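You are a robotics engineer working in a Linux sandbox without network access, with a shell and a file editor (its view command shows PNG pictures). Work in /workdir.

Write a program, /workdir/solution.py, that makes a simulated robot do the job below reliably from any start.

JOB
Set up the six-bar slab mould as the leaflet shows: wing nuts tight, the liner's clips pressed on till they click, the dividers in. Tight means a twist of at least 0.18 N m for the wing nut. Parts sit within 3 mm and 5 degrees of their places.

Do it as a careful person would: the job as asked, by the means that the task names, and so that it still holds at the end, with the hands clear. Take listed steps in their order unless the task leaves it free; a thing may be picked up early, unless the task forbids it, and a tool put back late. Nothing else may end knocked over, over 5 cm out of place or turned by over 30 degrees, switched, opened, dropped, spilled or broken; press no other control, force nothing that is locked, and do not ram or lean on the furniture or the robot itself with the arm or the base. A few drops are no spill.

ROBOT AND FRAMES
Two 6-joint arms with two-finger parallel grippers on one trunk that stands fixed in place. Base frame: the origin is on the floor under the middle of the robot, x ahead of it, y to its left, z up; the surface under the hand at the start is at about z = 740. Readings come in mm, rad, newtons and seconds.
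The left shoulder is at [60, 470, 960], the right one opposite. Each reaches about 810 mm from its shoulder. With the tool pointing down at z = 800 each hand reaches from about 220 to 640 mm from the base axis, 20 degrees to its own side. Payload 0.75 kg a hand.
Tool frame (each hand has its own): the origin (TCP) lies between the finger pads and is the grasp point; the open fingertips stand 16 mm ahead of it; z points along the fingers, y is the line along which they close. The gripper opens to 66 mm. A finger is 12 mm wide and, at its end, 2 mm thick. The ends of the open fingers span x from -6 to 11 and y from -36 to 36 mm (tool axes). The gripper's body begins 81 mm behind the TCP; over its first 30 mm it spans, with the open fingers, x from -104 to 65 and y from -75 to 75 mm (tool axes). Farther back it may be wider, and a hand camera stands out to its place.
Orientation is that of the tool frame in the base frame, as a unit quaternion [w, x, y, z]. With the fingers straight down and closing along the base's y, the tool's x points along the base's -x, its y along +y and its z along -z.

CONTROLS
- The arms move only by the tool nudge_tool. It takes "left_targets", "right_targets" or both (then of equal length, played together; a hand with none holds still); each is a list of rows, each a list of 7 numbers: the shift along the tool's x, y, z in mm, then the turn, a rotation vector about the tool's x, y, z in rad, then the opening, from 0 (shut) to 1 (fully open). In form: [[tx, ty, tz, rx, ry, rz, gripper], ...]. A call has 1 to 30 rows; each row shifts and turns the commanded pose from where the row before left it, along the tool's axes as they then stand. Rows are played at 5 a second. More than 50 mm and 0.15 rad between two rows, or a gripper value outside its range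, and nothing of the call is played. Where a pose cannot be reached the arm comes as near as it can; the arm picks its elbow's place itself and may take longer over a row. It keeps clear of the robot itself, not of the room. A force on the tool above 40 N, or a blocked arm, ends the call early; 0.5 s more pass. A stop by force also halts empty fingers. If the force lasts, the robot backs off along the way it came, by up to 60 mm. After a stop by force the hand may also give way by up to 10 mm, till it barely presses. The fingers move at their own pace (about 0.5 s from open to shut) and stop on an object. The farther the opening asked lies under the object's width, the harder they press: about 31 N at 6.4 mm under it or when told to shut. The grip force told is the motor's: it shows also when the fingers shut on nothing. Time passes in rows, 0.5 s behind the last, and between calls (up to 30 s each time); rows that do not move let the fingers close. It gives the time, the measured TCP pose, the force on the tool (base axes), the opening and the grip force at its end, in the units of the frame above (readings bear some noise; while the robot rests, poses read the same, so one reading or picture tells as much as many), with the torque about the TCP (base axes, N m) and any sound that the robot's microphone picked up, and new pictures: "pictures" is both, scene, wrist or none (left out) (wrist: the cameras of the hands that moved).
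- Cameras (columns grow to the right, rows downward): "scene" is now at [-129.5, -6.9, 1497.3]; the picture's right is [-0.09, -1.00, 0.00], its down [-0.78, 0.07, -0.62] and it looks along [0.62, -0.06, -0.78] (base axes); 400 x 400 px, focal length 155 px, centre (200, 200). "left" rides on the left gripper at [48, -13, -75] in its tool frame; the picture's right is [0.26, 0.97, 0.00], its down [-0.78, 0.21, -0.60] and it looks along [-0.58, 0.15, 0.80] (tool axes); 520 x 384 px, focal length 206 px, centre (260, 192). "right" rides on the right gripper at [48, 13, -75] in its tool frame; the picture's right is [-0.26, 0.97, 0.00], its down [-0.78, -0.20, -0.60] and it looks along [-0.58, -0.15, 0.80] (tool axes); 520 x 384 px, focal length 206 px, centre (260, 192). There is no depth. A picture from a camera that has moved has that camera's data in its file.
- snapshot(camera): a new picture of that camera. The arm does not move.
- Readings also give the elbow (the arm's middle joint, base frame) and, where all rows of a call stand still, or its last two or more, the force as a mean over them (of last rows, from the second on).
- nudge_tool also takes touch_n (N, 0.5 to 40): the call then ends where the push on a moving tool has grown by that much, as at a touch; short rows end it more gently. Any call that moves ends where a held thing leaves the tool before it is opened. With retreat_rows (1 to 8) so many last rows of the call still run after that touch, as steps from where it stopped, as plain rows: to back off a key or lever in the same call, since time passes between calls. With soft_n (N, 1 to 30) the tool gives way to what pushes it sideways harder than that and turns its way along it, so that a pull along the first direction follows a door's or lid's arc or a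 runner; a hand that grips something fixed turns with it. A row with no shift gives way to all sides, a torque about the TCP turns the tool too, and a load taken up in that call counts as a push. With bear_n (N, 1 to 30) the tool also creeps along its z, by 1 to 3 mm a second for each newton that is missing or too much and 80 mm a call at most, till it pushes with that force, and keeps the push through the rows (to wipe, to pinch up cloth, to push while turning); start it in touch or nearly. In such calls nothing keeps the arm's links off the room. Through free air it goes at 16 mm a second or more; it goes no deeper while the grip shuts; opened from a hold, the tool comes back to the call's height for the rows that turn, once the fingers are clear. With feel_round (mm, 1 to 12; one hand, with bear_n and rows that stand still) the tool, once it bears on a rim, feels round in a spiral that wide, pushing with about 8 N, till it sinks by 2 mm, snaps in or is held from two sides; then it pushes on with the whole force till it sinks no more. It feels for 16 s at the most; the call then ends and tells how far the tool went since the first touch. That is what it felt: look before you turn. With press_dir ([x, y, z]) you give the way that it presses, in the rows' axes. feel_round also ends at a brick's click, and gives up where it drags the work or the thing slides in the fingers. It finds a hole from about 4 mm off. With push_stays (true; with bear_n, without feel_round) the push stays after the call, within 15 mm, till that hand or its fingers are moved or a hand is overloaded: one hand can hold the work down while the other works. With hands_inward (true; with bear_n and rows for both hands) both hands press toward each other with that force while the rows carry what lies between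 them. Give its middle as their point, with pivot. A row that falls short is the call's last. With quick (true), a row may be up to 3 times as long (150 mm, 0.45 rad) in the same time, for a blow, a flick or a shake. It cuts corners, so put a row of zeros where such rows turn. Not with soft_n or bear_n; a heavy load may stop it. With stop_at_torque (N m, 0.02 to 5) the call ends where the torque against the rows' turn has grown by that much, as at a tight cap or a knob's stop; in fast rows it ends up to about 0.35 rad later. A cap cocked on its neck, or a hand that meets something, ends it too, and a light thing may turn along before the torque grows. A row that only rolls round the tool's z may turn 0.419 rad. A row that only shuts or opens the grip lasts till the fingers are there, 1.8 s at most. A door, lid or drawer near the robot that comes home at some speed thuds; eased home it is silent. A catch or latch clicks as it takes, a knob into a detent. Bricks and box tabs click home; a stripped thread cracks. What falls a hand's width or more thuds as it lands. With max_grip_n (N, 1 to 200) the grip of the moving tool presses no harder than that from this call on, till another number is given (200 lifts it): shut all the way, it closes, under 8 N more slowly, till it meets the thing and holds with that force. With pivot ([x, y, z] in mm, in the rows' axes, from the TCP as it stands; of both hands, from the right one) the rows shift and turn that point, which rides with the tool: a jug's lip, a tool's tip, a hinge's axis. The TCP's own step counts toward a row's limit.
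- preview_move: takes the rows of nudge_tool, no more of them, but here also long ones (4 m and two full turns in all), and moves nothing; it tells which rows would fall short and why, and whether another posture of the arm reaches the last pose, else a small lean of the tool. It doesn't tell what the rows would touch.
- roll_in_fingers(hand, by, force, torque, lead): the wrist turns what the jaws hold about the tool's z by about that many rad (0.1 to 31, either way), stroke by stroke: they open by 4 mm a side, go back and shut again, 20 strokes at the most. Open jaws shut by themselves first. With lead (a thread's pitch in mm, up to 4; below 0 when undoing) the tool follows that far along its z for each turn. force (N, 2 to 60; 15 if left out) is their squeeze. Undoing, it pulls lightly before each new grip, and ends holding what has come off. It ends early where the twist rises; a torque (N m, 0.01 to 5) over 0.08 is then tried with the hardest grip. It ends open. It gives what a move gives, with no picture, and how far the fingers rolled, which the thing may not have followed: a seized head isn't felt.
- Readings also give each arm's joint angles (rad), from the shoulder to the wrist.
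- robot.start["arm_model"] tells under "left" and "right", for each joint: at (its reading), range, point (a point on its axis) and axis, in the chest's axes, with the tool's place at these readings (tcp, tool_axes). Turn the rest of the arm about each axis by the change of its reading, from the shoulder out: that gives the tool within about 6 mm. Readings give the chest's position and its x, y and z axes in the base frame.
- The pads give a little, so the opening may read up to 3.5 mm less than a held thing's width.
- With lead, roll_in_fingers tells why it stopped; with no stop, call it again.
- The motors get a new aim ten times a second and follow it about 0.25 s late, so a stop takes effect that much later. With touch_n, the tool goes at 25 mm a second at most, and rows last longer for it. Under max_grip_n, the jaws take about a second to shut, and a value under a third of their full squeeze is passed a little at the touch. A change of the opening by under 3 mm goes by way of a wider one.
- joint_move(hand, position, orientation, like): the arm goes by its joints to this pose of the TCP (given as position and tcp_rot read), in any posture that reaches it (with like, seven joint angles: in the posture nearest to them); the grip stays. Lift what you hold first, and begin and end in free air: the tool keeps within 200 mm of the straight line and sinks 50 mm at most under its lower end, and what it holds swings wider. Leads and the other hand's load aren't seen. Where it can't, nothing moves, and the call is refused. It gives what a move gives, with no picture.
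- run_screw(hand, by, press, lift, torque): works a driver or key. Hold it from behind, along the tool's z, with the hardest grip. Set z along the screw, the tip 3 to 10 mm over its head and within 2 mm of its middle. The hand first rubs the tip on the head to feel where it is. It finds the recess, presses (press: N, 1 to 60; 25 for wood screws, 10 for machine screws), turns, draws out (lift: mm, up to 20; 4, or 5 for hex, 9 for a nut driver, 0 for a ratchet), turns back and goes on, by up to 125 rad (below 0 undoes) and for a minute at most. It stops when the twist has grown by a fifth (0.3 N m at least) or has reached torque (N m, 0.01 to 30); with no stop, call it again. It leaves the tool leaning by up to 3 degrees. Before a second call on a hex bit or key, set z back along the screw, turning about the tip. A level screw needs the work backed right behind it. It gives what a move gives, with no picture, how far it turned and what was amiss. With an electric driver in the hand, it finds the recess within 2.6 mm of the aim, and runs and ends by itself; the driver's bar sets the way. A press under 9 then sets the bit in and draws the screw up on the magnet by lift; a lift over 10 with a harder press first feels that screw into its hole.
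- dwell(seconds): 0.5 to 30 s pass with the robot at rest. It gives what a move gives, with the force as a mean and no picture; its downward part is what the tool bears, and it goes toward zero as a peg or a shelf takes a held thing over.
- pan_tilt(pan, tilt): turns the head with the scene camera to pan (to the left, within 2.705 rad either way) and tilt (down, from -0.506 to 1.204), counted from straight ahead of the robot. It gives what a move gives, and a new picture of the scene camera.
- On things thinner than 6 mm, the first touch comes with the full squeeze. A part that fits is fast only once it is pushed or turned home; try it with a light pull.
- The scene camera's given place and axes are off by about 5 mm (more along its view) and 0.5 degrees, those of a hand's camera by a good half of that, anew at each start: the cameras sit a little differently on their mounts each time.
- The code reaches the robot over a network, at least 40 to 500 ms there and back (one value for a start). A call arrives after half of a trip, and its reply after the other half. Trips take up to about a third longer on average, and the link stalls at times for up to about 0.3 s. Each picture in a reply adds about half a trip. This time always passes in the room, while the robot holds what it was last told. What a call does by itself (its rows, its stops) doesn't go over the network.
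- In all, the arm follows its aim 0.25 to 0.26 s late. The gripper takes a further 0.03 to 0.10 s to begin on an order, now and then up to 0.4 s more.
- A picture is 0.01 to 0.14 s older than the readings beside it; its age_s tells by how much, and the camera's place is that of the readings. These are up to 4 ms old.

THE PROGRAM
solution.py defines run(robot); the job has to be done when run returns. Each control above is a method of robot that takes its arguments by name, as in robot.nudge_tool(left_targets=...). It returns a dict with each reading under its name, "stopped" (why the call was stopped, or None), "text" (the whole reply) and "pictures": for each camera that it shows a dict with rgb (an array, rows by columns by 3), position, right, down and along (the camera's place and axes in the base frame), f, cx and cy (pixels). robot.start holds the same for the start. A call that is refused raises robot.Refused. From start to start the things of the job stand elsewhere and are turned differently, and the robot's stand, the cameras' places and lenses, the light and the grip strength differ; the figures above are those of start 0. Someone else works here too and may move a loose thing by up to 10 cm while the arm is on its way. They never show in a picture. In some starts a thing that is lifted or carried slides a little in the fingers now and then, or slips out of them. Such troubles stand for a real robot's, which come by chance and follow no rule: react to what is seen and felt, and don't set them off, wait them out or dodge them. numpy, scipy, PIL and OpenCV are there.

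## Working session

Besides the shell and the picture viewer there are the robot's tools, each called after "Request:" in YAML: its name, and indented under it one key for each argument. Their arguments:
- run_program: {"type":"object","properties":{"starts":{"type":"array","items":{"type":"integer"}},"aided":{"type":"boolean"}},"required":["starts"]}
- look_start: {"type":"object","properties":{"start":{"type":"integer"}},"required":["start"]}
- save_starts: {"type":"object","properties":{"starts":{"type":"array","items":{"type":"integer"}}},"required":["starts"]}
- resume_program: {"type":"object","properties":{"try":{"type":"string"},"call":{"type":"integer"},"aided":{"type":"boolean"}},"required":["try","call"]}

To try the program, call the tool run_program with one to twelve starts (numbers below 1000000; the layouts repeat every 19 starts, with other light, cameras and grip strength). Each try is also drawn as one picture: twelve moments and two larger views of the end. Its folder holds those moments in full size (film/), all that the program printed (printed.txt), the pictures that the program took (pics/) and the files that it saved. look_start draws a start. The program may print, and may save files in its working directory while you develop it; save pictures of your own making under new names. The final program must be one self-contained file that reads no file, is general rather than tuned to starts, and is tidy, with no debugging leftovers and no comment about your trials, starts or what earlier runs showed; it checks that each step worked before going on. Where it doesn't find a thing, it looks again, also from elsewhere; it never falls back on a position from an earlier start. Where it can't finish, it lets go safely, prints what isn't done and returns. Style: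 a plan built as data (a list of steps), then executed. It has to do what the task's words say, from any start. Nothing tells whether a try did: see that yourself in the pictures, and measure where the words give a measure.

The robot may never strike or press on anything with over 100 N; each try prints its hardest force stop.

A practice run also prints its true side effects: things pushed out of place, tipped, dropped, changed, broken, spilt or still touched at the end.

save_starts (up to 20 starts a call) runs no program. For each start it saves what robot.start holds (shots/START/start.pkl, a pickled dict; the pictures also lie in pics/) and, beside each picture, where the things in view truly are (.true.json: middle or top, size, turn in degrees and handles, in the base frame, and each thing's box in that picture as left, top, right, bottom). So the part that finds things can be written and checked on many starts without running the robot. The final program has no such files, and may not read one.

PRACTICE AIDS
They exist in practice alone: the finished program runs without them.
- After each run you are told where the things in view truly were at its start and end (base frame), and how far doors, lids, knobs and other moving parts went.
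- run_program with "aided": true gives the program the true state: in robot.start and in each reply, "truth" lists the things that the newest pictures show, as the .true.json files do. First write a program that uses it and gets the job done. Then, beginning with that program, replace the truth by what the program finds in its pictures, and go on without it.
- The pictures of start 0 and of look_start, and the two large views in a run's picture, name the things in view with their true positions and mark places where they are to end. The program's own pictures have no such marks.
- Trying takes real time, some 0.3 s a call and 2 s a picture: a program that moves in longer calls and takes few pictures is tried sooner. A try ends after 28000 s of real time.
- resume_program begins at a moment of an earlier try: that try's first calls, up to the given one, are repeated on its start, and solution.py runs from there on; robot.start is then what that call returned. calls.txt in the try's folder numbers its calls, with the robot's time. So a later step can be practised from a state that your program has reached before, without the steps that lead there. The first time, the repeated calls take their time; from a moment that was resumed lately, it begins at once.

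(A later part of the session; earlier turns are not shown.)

```bash
cd /workdir && cat src/g_*.py
```

```text
# ---------------------------------------------------------------- finding things

BACKDROPS = [MATERIALS.index(name) for name in ('table', 'green', 'base', 'wood', 'batten', 'white', 'blue')]
LOOK_ALIKE = {'wood': ('wood', 'base', 'batten', 'hole'), 'blue': ('blue',), 'white': ('white',),
              'steel': ('steel', 'black', 'hole', 'room'), 'black': ('steel', 'black', 'hole', 'room')}


def map_of(view, image, xs, ys, z):
    """An image laid on the plane at height z; NaN where that is out of view, or behind the robot or a known thing."""
    local = apply(inverse(view.camera), np.stack(np.broadcast_arrays(xs[:, None], ys, z), -1))
    pixels = view.pixels(local)
    covered = (lookup(view.hidden, pixels, 1.0) > 0.01) | (lookup(view.depth, pixels) < local[..., 2] - 6)
    return np.where(covered, np.nan, lookup(image, pixels))


def board_maps(picture, xs, ys):
    """Two maps that tell where a picture shows more, or less, than usual of the board's green and the base's pale wood."""
    view = View(picture, read_camera(picture))
    view.hidden[view.rgb.max(2) < 55] = 1
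    green = np.clip(-view.tones[..., 1] - view.tones[..., 2], -0.3, 1.0)
    pale = np.clip(view.tones[..., 0] - 4.9, 0, 0.4) / 0.4 * (view.tones[..., 2] < -0.15)
    maps = [map_of(view, image.astype(np.float32), xs, ys, 749 + z) for image, z in ((green, 0), (pale, BASE_TOP))]
    return [np.nan_to_num(image - np.percentile(np.r_[0, image[np.isfinite(image)]], (30, 97)).mean()) for image in maps]


def find_board(pictures):
    """The rough pose of the green board, with the pale base on it, in the robot's frame."""
    xs, ys = np.arange(100.0, 900, 4), np.arange(-760.0, 760, 4)
    green, pale = np.sum([board_maps(picture, xs, ys) for picture in pictures], 0, np.float32)
    x, y = np.meshgrid(np.arange(-200.0, 201, 4), np.arange(-480.0, 481, 4), indexing='ij')
    best = (-np.inf,)
    for yaw in np.arange(-8, 9) * DEGREE:
        u, v = x * np.cos(yaw) + y * np.sin(yaw), y * np.cos(yaw) - x * np.sin(yaw)
        score = 0
        for image, inside in ((green, np.minimum(150 - np.abs(u), 425 - np.abs(v))),
                              (pale, np.minimum(95 - np.abs(u - BASE_X), 145 - np.abs(v)))):
            rim = (np.clip(inside / 4, -1, 1) * (np.abs(inside) < 35)).astype(np.float32)
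            score = score + cv2.matchTemplate(image, rim, cv2.TM_CCORR)
        i, j = np.unravel_index(score.argmax(), score.shape)
        best = max(best, (score[i, j], xs[i] + 200, ys[j] + 480, yaw))
    return shift(best[1], best[2], 749) @ turn(2, best[3])


def ramp(values, low, high):
    return np.clip((values - low) / (high - low), 0, 1)


def grown(mask, pixels):
    return cv2.dilate(mask.astype(np.uint8), np.ones((2 * pixels + 1,) * 2)) > 0


def ground(x, y):
    """The height of the board or the table at a place."""
    return np.where((np.abs(x) < 150) & (np.abs(y) < 425), 0.0, TABLE)


def strangeness(view, material, faces_up):
    """How much each pixel differs from the bare surface that should be there."""
    result, small = np.full(material.shape, np.inf, np.float32), view.tones[::4, ::4]
    for index, up in product(BACKDROPS, (True, False)):
        region, hue = (material == index) & (faces_up == up), (TOP_TONES if up else SIDE_TONES)[index, 1:]
        bare = (region & (view.hidden == 0))[::4, ::4] & (norm(small[..., 1:] - hue) < 1.5 * HUE_SPREAD[index])
        if bare.sum() > 20:
            usual = middle = np.median(small[bare], 0)
            for width in (0.35, 0.2, 0.12):
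                weight = bare * np.exp(-(norm(small - usual) / width) ** 2)
                total, weight = (cv2.GaussianBlur(image, (0, 0), 5) for image in (small * weight[..., None], weight))
                usual = (total + 0.02 * middle) / (weight[..., None] + 0.02)
            distance = norm((view.tones - cv2.resize(usual, tuple(view.size))) * np.float32([1, 1.5, 1.5]))
            result = np.where(grown(region, 4), np.minimum(result, distance), result)
    return result


def shown(view, material):
    """For each pixel, from 0 to 1, whether it has the colour of wood, of a divider or of the liner's rim."""
    warmth = view.tones[..., 1] - view.tones[..., 2]
    if material == 'wood':
        return ramp(warmth, 0.45, 0.85) * (0.3 + 0.7 * ramp(view.tones[..., 0] - np.median(view.tones[..., 0]), -0.35, 0))
    if material == 'blue':
        return ramp(-warmth, 0.3, 0.7)
    return ramp(cv2.morphologyEx(view.tones[..., 0], cv2.MORPH_TOPHAT, np.ones((11, 11))), 0.04, 0.25) * ramp(-warmth, -0.6, -0.35)


def new_edges(view, kind, things):
    """For each pixel, from 0 to 1, whether a sharp edge in the colour of a kind shows; NaN where known things have edges."""
    depth, behind, faces_up = view.backdrop(things)
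    other_face, farther, contrast = (cv2.morphologyEx(image.astype(np.float32), cv2.MORPH_GRADIENT, np.ones((3, 3)))
                                     for image in (2 * behind + faces_up, depth, view.tones))
    busy = grown((other_face > 0) | (farther > 25) | (behind == MATERIALS.index('wood')) & faces_up, 2)
    sharp = ramp(norm(contrast) - cv2.blur(norm(contrast), (13, 13)), 0.05, 0.16) * ~busy * (view.hidden == 0)
    sharp *= grown(shown(view, kind.material) > 0.2, 3) if kind.lying else 1
    return np.where(busy, np.nan, cv2.dilate(sharp, np.ones((3, 3))))


def evidence(view, kind, things):
    """For each pixel, from 0 to 1, whether it shows the material of a kind; NaN where a known thing looks alike."""
    depth, behind, faces_up = view.backdrop(things)
    view.depth = depth.astype(np.float32)
    if kind.small:
        warmth = view.tones[..., 1] - view.tones[..., 2]
        likely = ramp(strangeness(view, behind, faces_up), 0.08, 0.3) * ramp(-np.abs(warmth - 0.1), -0.9, -0.6)
    else:
        likely = shown(view, kind.material)
    alike = grown(np.isin(behind, [MATERIALS.index(name) for name in LOOK_ALIKE[kind.material]]), 3)
    return np.where(alike, np.nan, cv2.dilate(likely.astype(np.float32), np.ones((2, 2)))).astype(np.float32)


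def stencil(kind, pose, cell):
    """Weights that add up what lies within the outline of a part's upper half, less what lies round it."""
    size = int((kind.shape.radius + 10) / cell)
    inside, top = np.zeros((2 * size + 1,) * 2, np.uint8), apply(pose, kind.shape.points)[:, 2].max()
    for points in (apply(pose, solid.points) for solid in kind.shape.solids):
        if points[:, 2].max() > 0.45 * top:
            cv2.fillConvexPoly(inside, cv2.convexHull(np.int32((points[:, 1::-1] / cell + size) * 8)), 1, shift=3)
    gap = ndimage.distance_transform_edt(inside == 0) * cell
    around = (gap > 1.5 * cell) & (gap < 10 + cell)
    return (inside / inside.sum() - around / around.sum()).astype(np.float32)


def agreement(views, clues, xs, ys, z):
    """A map of how far all views agree that there is something at height z."""
    layers = np.array([map_of(view, clue, xs, ys, z) for view, clue in zip(views, clues)])
    total = np.nansum(np.log(0.15 + layers), 0) + 0.7 * np.log(0.3)
    return (np.exp(total / (np.isfinite(layers).sum(0) + 0.7)) - 0.15).astype(np.float32)


def without_lines(image, length):
    """Takes out lines along the board's axes that are so many cells long: edges and shadows."""
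    return image - np.maximum(*(ndimage.grey_opening(image, size) for size in ((1, length), (length, 1))))


def guesses(views, clues, kind, things, xs, ys):
    """Poses in an area at which the views agree on the material and outline of a kind, the likeliest first."""
    cell, shares, turns = (1.5, (0.3, 0.85), 12) if kind.small else (2.5, (1.0,), 60)
    xs, ys = (np.arange(low, high, cell, dtype=np.float32) for low, high in (xs, ys))
    floor = heights(things, xs, ys) if kind.small else ground(xs[:, None], ys)
    best, which, poses = np.zeros(floor.shape, np.float32), np.zeros(floor.shape, int), []
    for rest in kind.rests()[:1 if kind.small else 2]:
        height = apply(rest, kind.shape.points)[:, 2].max()
        maps = [np.mean([agreement(views, clues, xs, ys, level + share * height) for share in shares], 0)
                for level in ([floor] if kind.small else [0, TABLE])]
        maps = [without_lines(maps[0], 55)] if kind.small else maps
        for pose in turn(2, np.arange(turns) * np.pi / turns) @ rest:
            matches = [cv2.filter2D(image, -1, stencil(kind, pose, cell), borderType=cv2.BORDER_CONSTANT) for image in maps]
            match = np.where(floor == 0, matches[0], matches[-1])
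            which[match > best], best = len(poses), np.maximum(best, match)
            poses.append(pose)
    best[leaflet_height(xs[:, None], ys) > 30] = 0
    if kind.small:
        best[grown(floor > 5, 6)] *= 0.5  # known things cast shadows
    while best.max() > 0.1:
        i, j = np.unravel_index(best.argmax(), best.shape)
        pose = shift(xs[i], ys[j], floor[i, j]) @ poses[which[i, j]]
        yield pose
        outline = cv2.convexHull(apply(pose, kind.shape.points)[:, 1::-1].astype(np.float32))
        taken = cv2.fillConvexPoly(np.zeros(best.shape, np.uint8), np.int32((outline - (ys[0], xs[0])) / cell), 1)
        best[grown(taken, 5)] = 0


def on_line(point, way):
    return frame(Rotation.align_vectors([way], [X])[0].as_matrix(), point)


def layings(shape):
    """Poses in which one of the long edges of a shape's box runs along the x axis, through the origin."""
    edges = [edge[::s] for edge in block(*zip(shape.low, shape.high), 'room').edges for s in BOTH if norm(edge[1] - edge[0]) > 100]
    places = [on_line(start + share * (end - start), unit(end - start)) for start, end in edges for share in np.linspace(0.1, 0.9, 17)]
    return (turn(0, np.arange(0, 360, 10) * DEGREE)[:, None] @ inverse(np.array(places))).reshape(-1, 4, 4)


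def tumbled(views, kind, things, xs, ys):
    """Poses of any slant that a large part may have in an area: laid along lines in space on which the views show edges."""
    cell, shape, clues = 3.0, kind.shape, [new_edges(view, kind, things) for view in views]
    xs, ys, zs = (np.arange(low, high, cell, dtype=np.float32) for low, high in (xs, ys, (TABLE, 160)))
    space = np.stack([np.nansum([map_of(view, clue, xs, ys, z) - 0.3 for view, clue in zip(views, clues)], 0) for z in zs], -1)
    space = np.sqrt(np.maximum(space, 0)) * (leaflet_height(xs[:, None], ys) < 30)[..., None]
    corner, dots = np.array([xs[0], ys[0], zs[0]]), shape.dots[::len(shape.dots) // 90]

    def support(points):
        return ndimage.map_coordinates(space, ((points - corner) / cell).T, order=1).mean(0)

    peaks = corner + cell * np.column_stack(np.unravel_index(np.argpartition(-space, 2000, None)[:2000], space.shape))
    starts, ends = peaks[RANDOM.integers(2000, size=(2, 60000))]
    ways = unit(ends - starts)
    worth = support(starts[:, None] + ways[:, None] * np.arange(0, 90, 7)[:, None]) * (norm(ends - starts) > 20)
    for _ in range(6):
        start, way = starts[worth.argmax()], ways[worth.argmax()]
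        poses = on_line(start + 42 * way, way) @ layings(shape)
        for size in (4, 3, 2, 1):
            poses = poses[np.argsort(-support(apply(poses, dots)))[:30]]
            steps = np.array([from_vector(step) for step in RANDOM.standard_normal((30, 6)) * size / np.repeat((1, 70), 3)])
            poses = np.concatenate([poses, (poses[:, None] @ steps).reshape(-1, 4, 4)])
        yield poses[support(apply(poses, dots)).argmax()]
        worth[(norm(np.cross(starts - start, way)) < 16) & (np.abs(ways @ way) > 0.95)] = 0


def best_views(views, points, things, count):
    """The views that show most of some points, from near by and from different sides."""
    worth, directions = [], []
    for view in views:
        local = apply(inverse(view.camera), points)
        depth = cast(view.camera, things, local[:, :2] / np.maximum(local[:, 2:], 1))[0]
        shown = (lookup(view.hidden, view.pixels(local)[None], 1.0)[0] == 0) & (depth > local[:, 2] - 3) & (local[:, 2] > 20)
        worth.append(shown.mean() ** 2 / norm(local).mean())
        directions.append(unit(view.camera[:3, 3] - points.mean(0)))
    worth, chosen = np.array(worth), []
    while worth.max() > 0 and len(chosen) < count:
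        chosen.append(worth.argmax())
        worth *= 1 - 0.5 * np.exp(-(norm(np.array(directions) - directions[chosen[-1]]) / 0.3) ** 2)
        worth[chosen] = 0
    return [views[i] for i in chosen]


def about_middle(kind, pose, covariance):
    """A covariance that is given about a part's middle in the board's axes, in the part's own axes."""
    carry = adjoint(frame(pose[:3, :3].T, kind.shape.centre))
    return carry @ covariance @ carry.T


def overlaps(kind, pose, things):
    """Whether a part at this pose would be inside something else."""
    points = apply(pose, np.vstack([0.7 * solid.skin(kind.shape.radius / 5) + 0.3 * solid.points.mean(0) for solid in kind.shape.solids]))
    for shape, other in things:
        local = apply(inverse(other), points)
        inside = norm(local - shape.centre) < 0.8 * shape.radius if shape.radius < 40 else depth_outside(shape, local) < -1.5
        if inside.mean() > 0.15:
            return True
    return False


def identify(views, kind, guess, things, enough):
    """The best fit of a kind near a guess. It is tried in more and more poses until a share of its edges is `enough`."""
    views = best_views(views, apply(guess, kind.shape.skin(kind.shape.radius / 3)), things, 5)
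    middle, fits = apply(guess, kind.shape.centre), []

    def attempt(pose, covariance, tries=1):
        fit = best_fit(views, kind.shape, pose, about_middle(kind, pose, covariance), things, tries)
        if fit and fit.count > 25 and not overlaps(kind, fit.pose, things):
            fits.append(fit)
            fits.sort(key=lambda fit: -fit.merit - 0.03 * fit.pose[2, 2])

    if kind.small:
        place = shift(*middle[:2], apply(guess, kind.shape.points)[:, 2].min()) @ turn(2, heading(guess))
        rounds = [[place @ turn(2, yaw * DEGREE) @ rest for yaw in range(0, 360 if number else 180, 45)]
                  for number, rest in enumerate(kind.rests())]
    else:
        flips = [turn(axis, np.pi) for axis in range(3)]
        rounds = [[guess] + [guess @ frame(None, kind.shape.centre) @ flip @ frame(None, -kind.shape.centre) for flip in flips]]
    for poses in rounds:
        for pose in poses:
            attempt(pose, spread((5, 5, 3), (9, 9, 14)) if kind.small else spread((4, 4, 2), 2))
        if fits and fits[0].share >= enough:
            return fits[0]
    for fit in fits[:3]:
        attempt(fit.pose, spread(3, 14) if kind.small else spread(6, 4), 4)
    return fits[0] if fits else None


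def find(views, kind, things, area, count, hints=()):
    """Fits of up to so many parts of a kind that are not among the known things; `hints` are poses to try first."""
    clues, fits = [evidence(view, kind, things) for view in views], []
    likely = islice(guesses(views, clues, kind, things, *area), count + 2 + 8 * kind.small)
    for guess in chain(hints, likely, () if kind.small else tumbled(views, kind, things, *area)):
        fit = identify(views, kind, guess, things + [(kind.shape, fit.pose) for fit in fits], 0.62)
        fits += [fit] if fit and fit.merit > (0.55 if kind is NUT else 0.5) else []
        if sum(fit.merit > (0.62 if kind is NUT else 0.54) for fit in fits) >= count:
            break
    return sorted(fits, key=lambda fit: -fit.merit)[:count]


STOCK = {LONG_WALL: 2, END_WALL: 2, LINER: 1, LONG_DIVIDER: 1, SHORT_DIVIDER: 2, CLIP: 4, NUT: 4}  # the large ones first
WORK_AREA = np.array([(-200, 330), (-600, 600)])
SURVEY_SPOTS = np.array([(30, 20), (0, 80), (-120, 40), (-120, 200), (-120, 340), (-100, 460), (0, 330), (80, 460),
                         (130, 330), (90, 190)])  # of the left hand; those of the right one are mirrored


class Finder(Mover):
    """Looks for parts."""

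    def discover(self, views, kind, area, hints=()):
        """Notes the parts of a kind that the views show in an area and that are not known yet."""
        wanted = STOCK[kind] - sum(part.kind is kind for part in self.world.parts)
        fits = find(views, kind, self.world.things(), area, wanted, hints) if wanted else []
        for fit in fits:
            note('found', kind.name, fit.share * 100, apply(fit.pose, kind.shape.centre), np.degrees(np.arccos(fit.pose[2, 2])))
            self.world.add(kind, fit.pose, about_middle(kind, fit.pose, spread(1.5, 3 if kind.small else 1)))
        return fits

    def explore(self):
        """Looks over the whole table with both hands; a second time it does so from other places."""
        views = []
        for arm in self.world.arms:
            self.park(self.world.other(arm))
            spots = SURVEY_SPOTS + RANDOM.uniform(-50, 50, SURVEY_SPOTS.shape) * self.world.surveyed
            views += self.survey(arm, spots * (1, arm.side))
        if min(arm.sightings for arm in self.world.arms) < 10:
            raise Trouble('the hand cameras do not find the board')
        for kind in STOCK:
            self.discover(views, kind, WORK_AREA)
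        self.world.surveyed = True

    def circle(self, target, distances, slant, count):
        """Pictures of a point from different sides, by the free hand that gets there best."""
        def ease(arm):
            return np.sort(np.r_[self.viewpoints(arm, target, distances)[1], np.full(100, 20)])[:100].mean()
        arm, terrain = min((arm for arm in self.world.arms if not arm.held), key=ease), Terrain(self.world)
        views = []
        for _ in range(count):
            joints, cost, directions = self.viewpoints(arm, target, distances)
            cost += (np.arccos(directions[:, 2]) / DEGREE - slant) ** 2 / 300
            cost += 5 * (terrain.clearance(target + directions[:, None] * np.arange(30, 140, 6)[:, None], 1) < 0)
            for view in views:
                cost += 5 * np.exp(-(norm(directions - unit(view.camera[:3, 3] - target)) / (slant * DEGREE)) ** 2)
            views.append(self.travel(arm, self.first_free(arm, joints, cost), grip=FULL_OPENING, look=True))
        return views

    def seek(self, part, hints):
        """Looks for a lost part round the place where it was last."""
        target = np.r_[np.clip(part.middle[:2], *WORK_AREA.T), 20]
        area = np.clip(target[:2, None] + np.array([-1, 1]) * (150 + part.kind.shape.radius), WORK_AREA[:, :1], WORK_AREA[:, 1:])
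        views = []
        for distances, slant in (((240, 300), 25), ((200, 260), 45)):
            views += self.circle(target, distances, slant, 3)
            if self.discover(views, part.kind, area, hints):
                return

    def inspect(self, part):
        """Makes sure from close by how a small part lies."""
        views = self.circle(part.middle, (140, 180), 45, 2)
        fit = identify(views, part.kind, part.pose, self.world.things([part]), 0.88)
        note('inspect', fit and (fit.share * 100, apply(fit.pose, part.kind.shape.centre).round(), (heading(fit.pose) / DEGREE).round(), np.degrees(np.arccos(fit.pose[2, 2])).round()), truth_of(ROBOT, part.kind, part.middle))
        if fit is None or fit.share < 0.6:
            self.world.lose(part)
            raise Trouble('the %s is not where it was' % part.kind.name)
        self.world.put(part, fit.pose, about_middle(part.kind, fit.pose, spread(1.5, 3)))
        part.inspected = True
```

```bash
cd /workdir && cat src/h_*.py
```

```text
# ---------------------------------------------------------------- choosing grasps

@dataclass(eq=False)
class Grasp:
    pose: np.ndarray  # of the tool, in the part's axes
    width: float
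    cost: float
    firm: bool = True  # whether it is good for seating the part, not just for carrying it
    push: float = 0.0  # how hard the fingers bear on the table as they shut
    other: 'Grasp' = None  # what it has become if the fingers stop at that other width

    @property
    def opening(self):
        return min(self.width + 14, FULL_OPENING)


def pinches(tip, yaw, width, leans, cost=0.0, beyond=0.0, **options):
    """Grasps from above, the fingers reaching down to `tip`; the jaws close along y turned by yaw, and lean about it.
    The more they lean, the more of `beyond` they reach past it."""
    return [Grasp(shift(*tip) @ turn(2, yaw + flip) @ shift(-beyond * np.sin(lean * DEGREE), 0, 5 * abs(np.sin(lean * DEGREE)))
                  @ turn(1, np.pi + lean * DEGREE) @ shift(z=-16), width, cost + (lean / 40) ** 2, **options)
            for lean in leans for flip in (0, np.pi)]


def plate_grasps(places, height, width, cost_per_mm):
    return [grasp for x in places for grasp in pinches((x, 0, height), 0, width, range(-60, 61, 15), abs(x) * cost_per_mm)]


def across_grasps(places, height, thickness, reach, firm=True):
    """Grasps over the whole height of a plate, from either face, with the fingertips `reach` past its middle."""
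    return [Grasp(shift(x, -reach * s, height / 2) @ turn(0, s * np.pi / 2) @ turn(1, slant * DEGREE) @ turn(2, flip)
                  @ shift(z=-16), height, 2 + abs(x) / 15 + (slant / 30) ** 2 + 12 / thickness, firm)
            for x, s, slant, flip in product(places, BOTH, (-30, -15, 0, 15, 30), (0, np.pi))]


def round_grasps(centre, axes, width, cost):
    """Grasps for carrying only, from all round the line along which the jaws close: the y of `axes`."""
    return [Grasp(shift(*centre) @ axes @ turn(2, flip) @ turn(1, angle * DEGREE) @ shift(z=past - 16), width, cost + 6 / past, False)
            for angle, flip, past in product(range(0, 360, 10), (0, np.pi), (2.5, 4.5, 7))]


def scoops(pose):
    """Grasps from wing tip to wing tip of a nut that lies on its side, with the fingers' lower corners on the table.
    Where one wing is lower than the other, the finger may pass over it and pinch the raised one."""
    (x, y, _), rolled = apply(pose, (0, 0, 12.5)), pose[2, 0]
    tilt = np.clip(rolled / 3, -0.06, 0.06)
    corner = inverse(pose) @ shift(x, y, ground(x, y) + 0.5 + 24 * abs(tilt)) @ turn(2, heading(pose)) @ turn(1, -tilt)
    grasps = []
    for s, size in product(BOTH, range(0, 56, 4)):
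        for lean, edge in ((size, 5), (-size, -6)):
            tool = (corner @ turn(2, s * np.pi / 2) @ shift(x=edge * np.exp(-size / 13))
                    @ turn(1, np.pi + lean * DEGREE) @ shift(x=edge, z=-16))
            grasps.append(Grasp(tool, 34, 1 + (size / 40) ** 2 + (size * rolled / 5) ** 2, False, 4.0,
                                Grasp(shift(x=11.9 * np.sign(rolled)) @ tool, 12, 0, False)))
    return grasps


def list_grasps(kind):
    if kind is LONG_WALL:
        return plate_grasps((-60, -30, 0, 30, 60), 40, 18, 1 / 15) + across_grasps((-30, -15, 0, 15, 30), 62, 18, 5)
    if kind is END_WALL:
        return plate_grasps((-55, -30, -15, 0, 15, 30, 55), 42, 12, 1 / 30) + across_grasps((-35, 0, 35), 62, 12, 4, False)
    if kind is LONG_DIVIDER:
        return plate_grasps((-55, -12, 0, 12, 55), 38, 3, 1 / 50) + across_grasps((-55, 0, 55), 56, 3, 1, False)
    if kind is SHORT_DIVIDER:
        return plate_grasps((-35, -20, 20, 35), 38, 3, 1 / 50) + across_grasps((-30, 30), 56, 3, 1, False)
    if kind is LINER:
        leans = range(-45, 46, 15)
        sides = [pinches((x, s * 62, 43), 0, 4, leans, abs(x) / 20) for x in (-25, 0, 25) for s in BOTH]
        ends = [pinches((s * 92, y, 43), np.pi / 2, 4, leans, 4) for y in (-16, 16) for s in BOTH]
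        return sum(sides + ends, [])
    if kind is CLIP:
        grasps = (pinches((0, 0, 20.5), np.pi / 2, 31.5, (-60, -56, -52, -46, -38, -30, -15, 0, 15, 30))
                  + pinches((0, 0, 20), 0, 28, (-45, -30, -15, 0, 15, 30), 0.5))
        for grasp in grasps:  # its length and its width look alike
            grasp.other = Grasp(turn(2, np.pi / 2) @ grasp.pose, 59.5 - grasp.width, 0)
        return grasps + round_grasps((0, 0, 21), turn(2, np.pi / 2), 31.5, 2) + round_grasps((0, 0, 21), np.eye(4), 28, 2)
    wings = [grasp for s in BOTH for grasp in pinches((s * 13, 0, 9.5), 0, 2.6, range(-45, 46, 15), 2, firm=False)]
    return (pinches((0, 0, 1.5), 0, 12.6, (-40, -30, -20, -10, 0, 10, 20, 30), beyond=6.5, push=2.0) + wings
            + round_grasps((0, 0, 12.5), turn(2, np.pi / 2), 35, 3))


@lru_cache(maxsize=None)
def grasps_of(kind):
    """The grasps of a kind of part in which only the fingers touch it."""
    def touches(grasp):
        body = np.vstack([solid.skin(12) for solid in hand_shape(0, 0).solids[6:]])
        return depth_outside(kind.shape, apply(grasp.pose, body)).min() < 4
    return [grasp for grasp in list_grasps(kind) if not touches(grasp)]


@dataclass
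class Seat:
    """Where a part is to go: it comes down from `entry` above a goal, and may be let go up to `early` above it.
    The hand must be able to turn it there by `twist` either way."""
    goals: list
    entry: float
    early: float
    twist: float = 0.0


@dataclass
class Move:
    """An arm with a grasp on a part that is at a pose; the part may be let go `early` mm above it."""
    arm: Arm
    grasp: Grasp
    pose: np.ndarray
    cost: float
    early: float = 0.0

    @property
    def tool(self):
        return self.pose @ self.grasp.pose


BACK_OFF = shift(z=-45)
SHOVE = 30.0


def come_to_rest(pose):
    """What becomes of a part that is let go on the board."""
    return settled(pose, 0.0) if pose[2, 2] > 0.75 else pose


def cheapest(moves, count=1):
    return sorted(moves, key=lambda move: move.cost)[:count]


class Planner:
    """Finds how a part gets to its seat: directly, by setting it down for a new grasp, or from hand to hand."""

    def __init__(self, world, part, shunned=()):
        self.world, self.part, self.shunned = world, part, shunned
        self.terrain, self.grasps = Terrain(world, [part]), grasps_of(part.kind)
        self.leeway = 2.5 * bool(part.holder)  # a real grasp may reach a little deeper than the planned one
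        if part.kind is NUT and part.pose[2, 2] < 0.5 and not part.holder:
            self.grasps = self.grasps + scoops(part.pose)

    def reach(self, arm, tools, lift, twisted=()):
        """The cost of working at tool poses, which includes backing off from them, lifting and twisting."""
        joints, cost = arm.solve(tools)
        for near in (tools @ BACK_OFF, shift(z=lift) @ tools, *twisted):
            there, more = arm.solve(near, joints)
            cost = cost + 0.3 * more + np.where(np.abs(there - joints).max(-1) < 0.8, 0, np.inf)
        return cost

    def crowding(self, arm, tool, opening):
        """The cost of having little room round the hand: infinite where there is none."""
        tools = np.array([tool @ shift(z=-back) for back in (0, 15, 45)])
        for margin, cost in ((2, 0.0), (1, 4.0)):
            if self.terrain.hand_clearance(arm, tools, opening, margin).min() > -self.leeway:
                return cost
        return np.inf

    def candidates(self, arm, grasps, poses, lift, twist=0.0):
        """Moves that are within reach, the cheapest first; obstacles are not yet regarded."""
        holds, places = np.array([grasp.pose for grasp in grasps]), np.reshape(poses, (-1, 1, 4, 4))
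        cost = self.reach(arm, places @ holds, lift, [places @ turn(2, s * twist) @ holds for s in BOTH if twist])
        cost += [grasp.cost + 3 * self.shunned.count(grasp) for grasp in grasps]
        order = np.argsort(cost, axis=None)[:np.isfinite(cost).sum()]
        return [Move(arm, grasps[j], poses[i], cost[i, j]) for i, j in zip(*np.unravel_index(order, cost.shape))]

    def picks(self):
        moves = [move for arm in self.world.arms for move in self.candidates(arm, self.grasps, [self.part.pose], 40)]
        for move in moves:
            move.cost += self.crowding(move.arm, move.tool, move.grasp.opening)
        return [move for move in moves if np.isfinite(move.cost)]

    def placings(self, seat, arms, grasps):
        """For each arm, grasp and goal the best move that seats the part."""
        found, grasps = {}, [grasp for grasp in grasps if grasp.firm]
        for arm, early in product(arms if grasps else (), np.linspace(0, seat.early, int(seat.early / 5) + 1)):
            for goal_number, goal in enumerate(seat.goals):
                for move in self.candidates(arm, grasps, [shift(z=early) @ goal], seat.entry + 8 - early, seat.twist):
                    key, cost = (arm.name, goal_number, move.grasp), move.cost + early / 25 + 40 * norm(goal[:2, 2])
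                    least = found[key].cost if key in found else np.inf
                    if cost < least - 0.5:
                        cost += self.crowding(arm, move.tool, min(move.grasp.width + 8, FULL_OPENING))
                        if cost < least:
                            found[key] = Move(arm, move.grasp, goal, cost, early)
        return list(found.values())

    def free_spots(self, rests=None):
        """Poses on the board in which the part would be free: in the given rests, else upright or about to tip so."""
        kind = self.part.kind
        xs, ys = (np.arange(kind.shape.low[i] - 3, kind.shape.high[i] + 5, 4) for i in (0, 1))
        foot = np.column_stack(grid(xs, ys, [10.5]))
        poses = np.array([shift(x, y) @ turn(2, yaw * DEGREE) for x, y, yaw in zip(*grid(
            (-128, -100, -20, 60), np.arange(-210, 400, 35), np.arange(0, 360, 30)))])
        points = apply(poses, foot)
        poses = poses[(self.terrain.clearance(points, 2) > 0) & (points[..., 0].min(1) > -152)]
        if rests is None:
            angles = (0, -14, 14, -26, 26) if kind.small and self.part.pose[2, 2] < 0.5 else (0,)
            rests = [kind.resting(turn(0, angle * DEGREE)) for angle in angles]
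        return (poses[:, None] @ np.array(rests)).reshape(-1, 4, 4)

    def by_table(self, takes, placings, rests=None):
        """The best (cost, take, setting down, placing) with a new grasp on the board in between."""
        spots, best, legs = self.free_spots(rests), [], []
        for ends, poses in ((takes, spots), (placings, np.array([come_to_rest(spot) for spot in spots]).reshape(-1, 4, 4))):
            costs = np.array([self.reach(end.arm, poses @ end.grasp.pose, 40) + end.cost for end in ends])
            for end, cost in zip(ends, costs):
                lowest = apply(poses @ end.grasp.pose, end.arm.shape(end.grasp.opening).points)[..., 2].min(1)
                cost += np.where(lowest > -self.leeway * (ends is takes), 20 * (1 - poses[:, 2, 2]), np.inf)
            legs.append((ends, poses, costs))
        for spot in np.argsort(sum(costs.min(0) for _, _, costs in legs))[:60]:
            chosen = [next(((costs[i, spot], ends[i]) for i in np.argsort(costs[:, spot])[:12] if np.isfinite(costs[i, spot])
                            and self.crowding(ends[i].arm, poses[spot] @ ends[i].grasp.pose, ends[i].grasp.opening) < 9), None)
                      for ends, poses, costs in legs]
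            if all(chosen):
                (first, take), (second, placing) = chosen
                best.append((first + second + 4, take, Move(take.arm, take.grasp, spots[spot], 0), placing))
                if len(best) > 5:
                    break
        return min(best, key=lambda way: way[0], default=None)

    def aside(self, takes):
        """The best way to move a nut that lies on its side to where a hand has room to set it upright."""
        rest = NUT.resting(turn(0, np.copysign(118, self.part.pose[2, 1]) * DEGREE))
        grasps = sorted(scoops(rest), key=lambda grasp: grasp.pose[2, 2])[:6]
        return self.by_table(takes, [Move(arm, grasp, rest, 10 + 30 * (1 + grasp.pose[2, 2]))
                                     for arm, grasp in product(self.world.arms, grasps)], [rest])

    def parking(self):
        """The best move that sets the held part down on a free spot: upright if possible, else as it is held."""
        arm, as_held = self.part.holder, [self.part.kind.resting(frame(self.part.pose[:3, :3]))]
        for rests, height in ((None, 0), (as_held, 0), (as_held, 8)):
            spots = shift(z=height) @ self.free_spots(rests)
            for move in self.candidates(arm, [Grasp(inverse(self.part.place), arm.opening, 0)], spots, 40)[:200]:
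                if self.crowding(arm, move.tool, move.grasp.opening) < 9:
                    return move
        return None

    def press(self, spot):
        """The best move that puts the tips of shut fingers on a spot, their breadth across its x if possible."""
        pokes = [grasp for yaw in range(0, 180, 30) for grasp in pinches(
            (0, 0, 0), yaw * DEGREE, 0, range(-60, 61, 10), abs(yaw - 90) / 45)]
        moves = cheapest([move for arm in self.world.arms for move in self.candidates(arm, pokes, [spot], 40)], 100)
        return next((move for move in moves if self.crowding(move.arm, shift(z=5) @ move.tool, 0) < 9), None)

    def shove(self):
        """The best stroke (arm, tool poses, shift of the part) of shut fingers that gives the part more room."""
        points, middle, strokes = apply(self.part.pose, self.part.kind.shape.points), self.part.middle, []
        floor, ways = points[:, 2].min(), turn(2, np.arange(0, 360, 30) * DEGREE)
        foot = np.c_[points[:, :2], np.full(len(points), floor + 2.5)]
        around = foot[:, None, None] + ways[:, :3, 0] * np.array([10, 20, 35])[:, None, None]
        pokes = [grasp for yaw in (0, np.pi / 2) for grasp in pinches((0, 0, 0), yaw, 0, range(-45, 46, 15))]
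        for way in ways:
            push = SHOVE * way[:3, 0]
            room = np.mean(self.terrain.clearance((around + push)[..., None, :], 0) > 0)
            start = np.r_[middle[:2], floor] - (((middle - points) @ way[:3, 0]).max() + 7) * way[:3, 0]
            step_up = max(-self.terrain.clearance(start[None], 2) - 10, 0)
            if step_up < 11 and self.terrain.clearance(foot + push, 0) > 0 and (middle + push)[0] > min(middle[0] - 1, -120):
                stops = [frame(way[:3, :3], start + offset) for offset in ((step_up + 3.5) * Z, 0.4 * push + 1.5 * Z, 1.3 * push + 1.5 * Z)]
                for move in cheapest([move for arm in self.world.arms for move in self.candidates(arm, pokes, stops[:1], 40)], 20):
                    tools = [stop @ move.grasp.pose for stop in stops]
                    cost = move.cost + self.crowding(move.arm, tools[0], 0) + self.crowding(move.arm, shift(z=2) @ tools[-1], 0)
                    strokes += [(cost / 50 - room + 0.1 * way[0, 0] * (middle[0] > 100), move.arm, tools, push)] if cost < 99 else []
        return min(strokes, key=lambda stroke: stroke[0])[1:] if strokes else None

    def by_air(self, takes, placings):
        """The best (cost, take, passing on, placing) with the other hand taking over in the air."""
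        if not placings:
            return None
        middle = np.mean([arm.base[:3, 3] for arm in self.world.arms], 0)
        poses = np.array([shift(middle[0] + x, middle[1] + y, 150) @ turn(2, yaw * DEGREE) @ turn(0, tilt * DEGREE)
                          for x, y, yaw, tilt in zip(*grid((300, 380), (-100, 0, 100), range(0, 360, 30), (-50, -30, 0, 30, 50)))])
        poses = np.concatenate([poses @ twin for twin in self.part.kind.twins if twin[2, 2] * self.part.pose[2, 2] > -0.5])
        costs = [np.array([self.reach(end.arm, poses @ end.grasp.pose, 10) + end.cost for end in ends])
                 for ends in (takes, placings)]
        total = costs[0][:, None] + costs[1] + 3 * (1 - np.abs(poses[:, 2, 2]))
        total[np.equal.outer([end.arm.side for end in takes], [end.arm.side for end in placings])] = np.inf
        best = total.min(2)
        for i, j in zip(*np.unravel_index(np.argsort(best, axis=None)[:min(1500, np.isfinite(best).sum())], best.shape)):
            if self.side_by_side(takes[i].grasp, placings[j].grasp):
                for k in np.argsort(total[i, j])[:3]:
                    if np.isfinite(total[i, j, k]) and self.arms_clear(poses[k], takes[i], placings[j]):
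                        return total[i, j, k] + 6, takes[i], Move(placings[j].arm, placings[j].grasp, poses[k], 0), placings[j]
        return None

    def relays(self, placings):
        """Holds of the other arm from which the part can be passed on for one of the best placings."""
        return [Move(self.world.other(move.arm), grasp, move.pose, move.cost + grasp.cost + 8)
                for move in cheapest(placings, 2) for grasp in cheapest(self.grasps, 50) if self.side_by_side(grasp, move.grasp)]

    def arms_clear(self, pose, *moves):
        """Whether both arms can hold the part at this pose."""
        clouds = [move.arm.cloud(move.arm.solve(pose @ move.grasp.pose)[0]) for move in moves]
        return min(self.terrain.clearance(cloud, 2) for cloud in clouds) > 5 and all(
            cKDTree(a).query(b[-len(FOREARM_SKIN):])[0].min() > 50 for a, b in (clouds, clouds[::-1]))

    @staticmethod
    def side_by_side(first, second):
        """Whether two hands can hold a part with these grasps at once."""
        between = inverse(first.pose) @ second.pose
        if norm(between[:3, 3]) < 25:
            return False
        points = hand_shape(round(second.opening), 0).skin(10)
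        points = np.vstack([apply(between @ shift(z=-back), points) for back in (0, 40)])
        return np.isinf(hand_tree(round(first.opening)).query(points, distance_upper_bound=12)[0]).all()

    def way(self, seat):
        """(cost, take, stop on the way or None, placing); `take` is the present grasp if the part is in a hand."""
        part, placings = self.part, self.placings(seat, self.world.arms, self.grasps)
        if part.holder:
            firm = bool(part.holder.grasp and part.holder.grasp.firm)
            takes = [Move(part.holder, Grasp(inverse(part.place), part.holder.opening, 0, firm), part.pose, 0)]
            direct = [(takes[0], move) for move in self.placings(seat, [part.holder], [takes[0].grasp])]
        else:
            takes = self.picks()
            direct = [(take, move) for take, move in product(takes, placings) if take.arm is move.arm and take.grasp is move.grasp]
        ways = [(take.cost + move.cost, take, None, move) for take, move in direct]
        if takes and placings and min((way[0] for way in ways), default=np.inf) > cheapest(placings)[0].cost + 7:
            takes, placings = cheapest(takes, 80), cheapest(placings, 40)
            if part.kind in (END_WALL, LINER, NUT, CLIP):
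                ways.append(self.by_table(takes, placings))
            if part.kind is NUT and part.pose[2, 2] < 0.5 and not any(ways):
                ways.append(self.aside(takes))
            if part.kind not in (NUT, CLIP):
                ways.append(self.by_air(takes, placings))
                if not any(ways):
                    ways.append(self.by_air(takes, self.relays(placings)))
        return min(filter(None, ways), key=lambda way: way[0], default=None)


@lru_cache(maxsize=None)
def hand_tree(opening):
    return cKDTree(hand_shape(opening, 0).skin(5))
```

```bash
cd /workdir && sed -n 1,320p src/i_*.py
```

```text
# ---------------------------------------------------------------- handling parts

IN_FINGERS = spread((1.5, 0.3, 1.5), (1.0, 1.5, 0.7))  # of a part just grasped, in the tool's axes
SLIPPED = spread((3.0, 0.1, 3.0), (0.3, 4.0, 0.3))
NUDGED = spread((5, 5, 1), (2, 2, 6))
SETTLING, JAMMED, SLID = spread((1, 1, 1.5), 0.7), spread((0.5, 0.5, 6), (2, 2, 0.5)), spread((0.5, 4, 3), 2)
SEATED, ON_STUD = spread((0.8, 0.8, 0.1), (0.1, 0.1, 0.4)), spread((0.5, 0.5, 0.3), (0.5, 0.5, 10))
TIGHT = 0.45  # N m as read, with the wrist's friction
START_TWIST = 20 * DEGREE
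CLIP_SKEWS = [shift(z=17) @ turn(2, yaw * DEGREE) @ turn(0, tilt * DEGREE) @ shift(z=-17)  # they lengthen the arm's reach
              for yaw, tilt in ((0, 0), (3, 3), (-3, -3), (4.5, 6), (-4.5, -6), (5.5, 10), (-5.5, -10))]
FORK_GAP, FORK_LIFT, HALF_PITCH = 20.0, 21.0, 0.5
FORK_PLAY, STROKE_END = 45.0, -113.0  # degrees of the wrist's roll


def foot_points(kind, pose):
    """The corners of the face of a part's box that is lowest in this pose, in the part's axes."""
    corners = np.array(list(product(*zip(kind.shape.low, kind.shape.high))))
    return corners[np.argsort(apply(pose, corners)[:, 2])[:4]]


def rolled(arm, posture, rolls):
    """The posture with the wrist at each of these rolls, in degrees; a falling roll does a nut up."""
    return [np.r_[posture[:5], arm.side * roll * DEGREE] for roll in rolls]


class Handler(Finder):
    """Takes parts, carries them and lets them go."""

    def __init__(self, robot):
        super().__init__(robot)
        self.shunned = []  # grasps that have failed

    def glide(self, arm, tools, step=20.0, **options):
        return self.play(arm, self.straight(arm, tools, step), **options)

    def go_near(self, arm, tool, standoff, **options):
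        """Travels to a standoff from which the hand can go straight to a tool pose."""
        return self.travel(arm, arm.solve(standoff, arm.solve(tool)[0])[0], **options)

    def widest(self, arm, tool, least):
        """The widest opening for which there is room: it gives the camera the best view."""
        terrain = Terrain(self.world)
        return FULL_OPENING if terrain.clearance(apply(tool, arm.shape(FULL_OPENING).skin(5)), 2) > 0 else least

    def line_up(self, part, move):
        """Brings the open fingers before a part, and makes sure by sight that it is there."""
        arm, grasp, sightings = move.arm, move.grasp, part.sightings
        standoff = shift(z=-4 - min(part.kind.shape.radius, 24))
        if not part.holder:
            part.slack = about_middle(part.kind, part.pose, NUDGED)
        for _ in range(2):
            tool = part.pose @ grasp.pose
            self.go_near(arm, tool, tool @ BACK_OFF, grip=self.widest(arm, tool @ BACK_OFF, grasp.opening), look=True)
            if part.sightings > sightings or part.holder:
                break
            self.circle(part.middle, (150, 200) if part.kind.small else (220, 280), 35, 2)
            note('second look', part.kind.name, part.sightings - sightings)
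            if part.sightings == sightings:
                self.world.lose(part)
                raise Trouble('the %s is not where it was' % part.kind.name)
        for _ in range(4):
            self.glide(arm, [part.pose @ grasp.pose @ standoff], grip=grasp.opening, look=True)
            miss = to_vector(inverse(part.pose @ grasp.pose) @ arm.tool())
            if abs(miss[1]) + 8 * norm(miss[3:]) < (grasp.opening - grasp.width) / 2 - 0.8 and abs(miss[0]) < 3:
                break

    def close_on(self, part, move):
        """Shuts the fingers on a part that stands somewhere or is held by the other hand."""
        arm, grasp = move.arm, move.grasp
        self.line_up(part, move)
        part.inspected = bool(part.holder)
        self.glide(arm, [part.pose @ grasp.pose], step=8, push=grasp.push, rest=1)
        miss = to_vector(inverse(arm.tool()) @ part.pose @ grasp.pose)
        if abs(miss[2]) > 6:
            raise Trouble('the fingers do not get round the %s' % part.kind.name)
        self.play(arm, [None], grip=0, rest=2)
        note('took', part.kind.name, np.degrees([np.arccos(part.pose[2, 2]), np.arcsin(part.pose[2, 0])]).round(), arm.name, 'w', grasp.width, arm.opening, grasp.firm, 'lean', np.degrees(np.arccos(-arm.tool()[2, 2])), miss[:3])
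        grasp = min(filter(None, (grasp, grasp.other)), key=lambda grasp: abs(grasp.width - 0.9 - arm.opening))
        if not max(grasp.width - 3.7, grasp.width / 3) < arm.opening < grasp.width + 2:
            self.let_go(arm, move.grasp.opening)
            raise Trouble('the fingers missed the %s' % part.kind.name)
        place = from_vector(miss * (1, 0, 1, 0, 1, 0)) @ inverse(grasp.pose)
        self.world.put(part, arm.tool() @ place, in_part_axes(IN_FINGERS, place), arm)
        arm.grasp, part.inspected, part.slack = grasp, True, in_part_axes(2 * SLIPPED, place)

    def take(self, part, move):
        """Grasps a part and lifts it, or has the other hand let it go."""
        arm, giver = move.arm, part.holder
        self.shunned.append(move.grasp)
        self.close_on(part, move)
        part.refusals = 0
        if giver:
            self.let_go(giver, min(giver.opening + 20, FULL_OPENING))
            self.look(arm)
        else:
            self.glide(arm, [shift(z=rise) @ arm.tool() for rise in (6, 40)], look=True)
        self.shunned.pop()
        if part.misses:
            note('held not seen', part.kind.name)

    def shove(self, part):
        """Pushes a part that cannot be grasped to where there is more room; tells whether it could."""
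        stroke = Planner(self.world, part).shove()
        if stroke:
            arm, tools, push = stroke
            note('shove', part.kind.name, part.middle, push)
            self.go_near(arm, tools[0], shift(z=30) @ tools[0], grip=0, look=True)
            self.glide(arm, tools + [frame(None, 35 * Z - 0.2 * push) @ tools[-1]], step=6)
            self.world.put(part, frame(None, push) @ part.pose, about_middle(part.kind, part.pose, NUDGED))
            self.world.jolt()
            part.inspected = False
        return bool(stroke)

    def withdraw(self, arm):
        """Gets a hand, with what it holds, out from among things."""
        if not arm.held and Terrain(self.world).clearance(arm.cloud(arm.joints, 8), 2) < 10:
            self.let_go(arm, min(max(arm.opening, arm.grip) + 6, FULL_OPENING))
        for _ in range(5):
            if Terrain(self.world).clearance(arm.cloud(arm.joints, 8), 2) < 10:
                self.glide(arm, [shift(z=25) @ arm.tool()], step=8)

    def put_away(self, arm):
        """Sets the held part down on a free spot, to be looked for and grasped anew."""
        part = arm.held
        move = Planner(self.world, part).parking()
        if move:
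            self.set_down(move)
            self.world.lose(part)

    def stand_back(self):
        for arm in self.world.arms:
            with suppress(Trouble, self.robot.Refused):
                if arm.held:
                    self.put_away(arm)
                self.park(arm)

    def let_go(self, arm, opening):
        """Opens the fingers and backs away, rising as it does so if something stands behind the hand."""
        self.play(arm, [None], grip=opening, rest=1)
        tool, terrain = arm.tool(), Terrain(self.world)
        ends = [shift(z=rise) @ tool @ shift(z=-back) for back, rise in ((45, 0), (35, 12), (28, 25))]
        end = max(ends, key=lambda end: min(terrain.hand_clearance(arm, end, opening, 2), 5))
        self.glide(arm, [tool @ shift(z=-8), end])

    def release(self, arm, covariance):
        """Takes the strain off the held part, opens the fingers and backs away."""
        part = arm.held
        self.play(arm, [arm.joints], push=6 * (part.kind is CLIP and self.clicked), rest=1)
        self.world.put(part, part.pose, covariance)
        self.let_go(arm, min(arm.opening + 10, FULL_OPENING))

    def set_down(self, move):
        arm, part = move.arm, move.arm.held
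        tool = move.pose @ inverse(part.place)
        self.go_near(arm, tool, shift(z=35) @ tool, look=True)
        tool = move.pose @ inverse(part.place)
        self.glide(arm, [shift(z=8) @ tool, shift(z=-1.5) @ tool], step=8, rest=1)
        self.release(arm, spread((1.5, 1.5, 0.3), (0.5, 0.5, 3)))
        part.place, part.inspected = come_to_rest(part.pose), False

    def hand_over(self, part, move):
        giver = part.holder
        tool = move.pose @ inverse(part.place)
        self.go_near(giver, tool, tool, look=True)
        self.take(part, move)

    def watch(self, arm, target, later):
        """Brings the other hand's camera to see a point from the side, clear of this arm's `later` tool poses."""
        other, terrain = self.world.other(arm), Terrain(self.world)
        joints, cost, directions = self.viewpoints(other, target, (170, 220, 270, 320))
        distances = norm(other.tool(joints)[:, :3, 3] - target)
        cost += 4 * np.abs(directions @ unit(arm.camera()[:3, 3] - target)) + 3 * directions[:, 2] + distances / 40
        body = cKDTree(arm.cloud(np.array([arm.joints] + self.straight(arm, later, 30))).reshape(-1, 3))
        hand = cKDTree(apply(arm.tool(), arm.shape().skin(12)))
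        for index in np.argsort(cost)[:1200]:
            sight = target + np.outer(np.arange(30, 160, 10), directions[index])
            if terrain.clearance(sight, 0) > 0 and self.apart(sight, hand, 18):
                cloud = other.cloud(joints[index], 12, FULL_OPENING)
                if terrain.clearance(cloud, 2) > 12 and self.apart(cloud, body, 45):
                    stops = self.route(other, joints[index])
                    if stops:
                        with suppress(Trouble):
                            self.follow(other, stops, grip=FULL_OPENING, look=True)
                            return other
        return None


class Fitter(Handler):
    """Fits parts into the mould. The methods that carry out a step return its part."""

    def __init__(self, robot):
        super().__init__(robot)
        self.eyes = []  # the hands whose cameras are on the work, its holder first
        self.begin()

    def begin(self):
        """Starts afresh from where the pictures so far put the board."""
        self.world = World(self.robot.start, find_board(self.pictures))
        self.world.read(self.reply)
        self.base = self.guide = self.world.add(BASE, shift(BASE_X), spread((0.7, 0.7, 0.05), (0.02, 0.02, 0.3)))
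        self.base.goal, self.base.seated = np.eye(4), True

    def mould(self):
        """The pose of the base, as the part has it that guides the present one."""
        return settled(self.guide.pose @ inverse(self.guide.goal), 0.0)

    def recover(self, anew):
        """After a trouble: frees the hands, puts away what they hold if so told, and looks for what is missing."""
        self.world.jolt()
        self.eyes = []
        for arm in 2 * self.world.arms:
            with suppress(Trouble, self.robot.Refused):
                self.withdraw(arm)
        with suppress(Trouble, self.robot.Refused):
            for arm in self.world.arms:
                if arm.held and (not arm.grasp or anew and arm.held.kind not in (LONG_DIVIDER, SHORT_DIVIDER)):
                    self.put_away(arm)
            while self.world.missing:
                part = self.world.missing.pop()
                in_seat = [] if part.goal is None else [shift(z=height) @ self.mould() @ part.goal for height in (0, 7)]
                self.seek(part, in_seat + [part.pose])

    def find_parts(self, _):
        for arm in self.world.arms:
            self.park(arm)
        self.pictures.append(self.robot.snapshot(camera='scene')['pictures']['scene'])
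        self.begin()
        note('board', inverse(self.world.arms[0].base @ inverse(self.world.arms[0].shoulder))[:2, 3] - BOARDS[layout()])
        self.explore()

    def seat_of(self, step):
        *origin, yaw = step.place
        place = self.mould() @ shift(*origin)
        if yaw is None:
            return Seat([place @ turn(2, angle * DEGREE) for angle in range(0, 360, 15)], step.entry, step.early, START_TWIST)
        skews = CLIP_SKEWS if step.kind is CLIP else [np.eye(4)]
        return Seat([place @ skew @ turn(2, yaw * DEGREE) @ twin for skew in skews for twin in step.kind.twins], step.entry, step.early)

    def loose(self, step):
        return [part for part in self.world.parts if part.kind is step.kind and not part.seated]

    def bring(self, step):
        """Gets a part for a step into a hand that can seat it; returns that hand's move."""
        for _ in range(15):
            held = [arm.held for arm in self.world.arms if arm.held]
            seat = apply(self.seat_of(step).goals[0], step.kind.shape.centre)
            stuck = [part for part in self.loose(step) if norm(part.middle - seat) < 40]
            parts = held or stuck or self.loose(step)
            ways = [(Planner(self.world, part, self.shunned).way(self.seat_of(step)), part) for part in parts]
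            way, part = min(ways, key=lambda way: way[0][0] if way[0] else 1e3 + way[1].inspected, default=(None, None))
            if part and part.kind.small and not part.inspected:
                self.inspect(part)
            elif not way:
                if part and not held and self.shove(part):
                    continue
                if not held:
                    self.explore()
                raise Trouble('no %s can be brought to its place' % step.kind.name)
            else:
                _, take, stop, placing = way
                if not part.holder:
                    self.take(part, take)
                    if stuck:
                        self.withdraw(take.arm)
                elif not stop:
                    return placing
                elif stop.arm is part.holder:
                    self.set_down(stop)
                else:
                    self.hand_over(part, stop)
        raise Trouble('the %s does not get into the right hand' % step.kind.name)

    def misfit(self, part):
        """How far each corner of a part's foot is from its place."""
        goal = self.mould() @ part.goal
        points = foot_points(part.kind, goal)
        return apply(part.pose, points) - apply(goal, points)

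    def over_goal(self, arm, height):
        """The tool pose that holds the part `height` above its place."""
        return shift(z=height) @ self.mould() @ arm.held.goal @ inverse(arm.held.place)

    def align(self, height, tolerance):
        """Brings the held part to a height over its place, by sight."""
        arm = self.eyes[0]
        for _ in range(3):
            self.glide(arm, [self.over_goal(arm, height)], look=True)
            for watcher in self.eyes[1:]:
                self.look(watcher)
            misfit = self.misfit(arm.held) - height * Z
            if np.abs(misfit[:, :2]).max() < tolerance:
                break
        note('align', misfit.mean(0), np.abs(misfit).max(0), arm.held.misses)

    def stir(self, arm, height, radius):
        """Rubs the held part round on what bears it, so that it drops into its seat."""
        part, phases = arm.held, np.arange(1, 23) * 0.85
        swing = np.minimum(radius / part.kind.shape.radius, 2 * DEGREE)
        goal, tools = shift(z=height) @ self.mould() @ part.goal, []
        for size, phase in zip(np.minimum(0.4 + phases / 12, 1), phases):
            tools.append(shift(*size * radius * np.array([np.cos(phase), np.sin(phase)])) @ goal
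                         @ turn(2, size * swing * np.sin(0.62 * phase)) @ inverse(part.place))
        self.glide(arm, tools + [self.over_goal(arm, height)], rest=1)

    def depth(self, part):
        """How high the highest corner of the held part's foot is over its place, by sight."""
        self.world.loosen(part, in_part_axes(SLIPPED / 4, part.place))
        for eye in self.eyes:
            self.look(eye)
        note('depth', self.misfit(part)[[0, 3]], part.misses)
        return self.misfit(part)[:, 2].max()

    def approach(self, step, move):
        """Carries the held part over its place."""
        arm, part = move.arm, move.arm.held
        note('approach', arm.name, 'early', move.early, 'lean', np.degrees(np.arccos(-move.tool[2, 2])), 'cost', move.cost)
        part.goal, self.eyes = inverse(self.mould()) @ move.pose, [arm]
```

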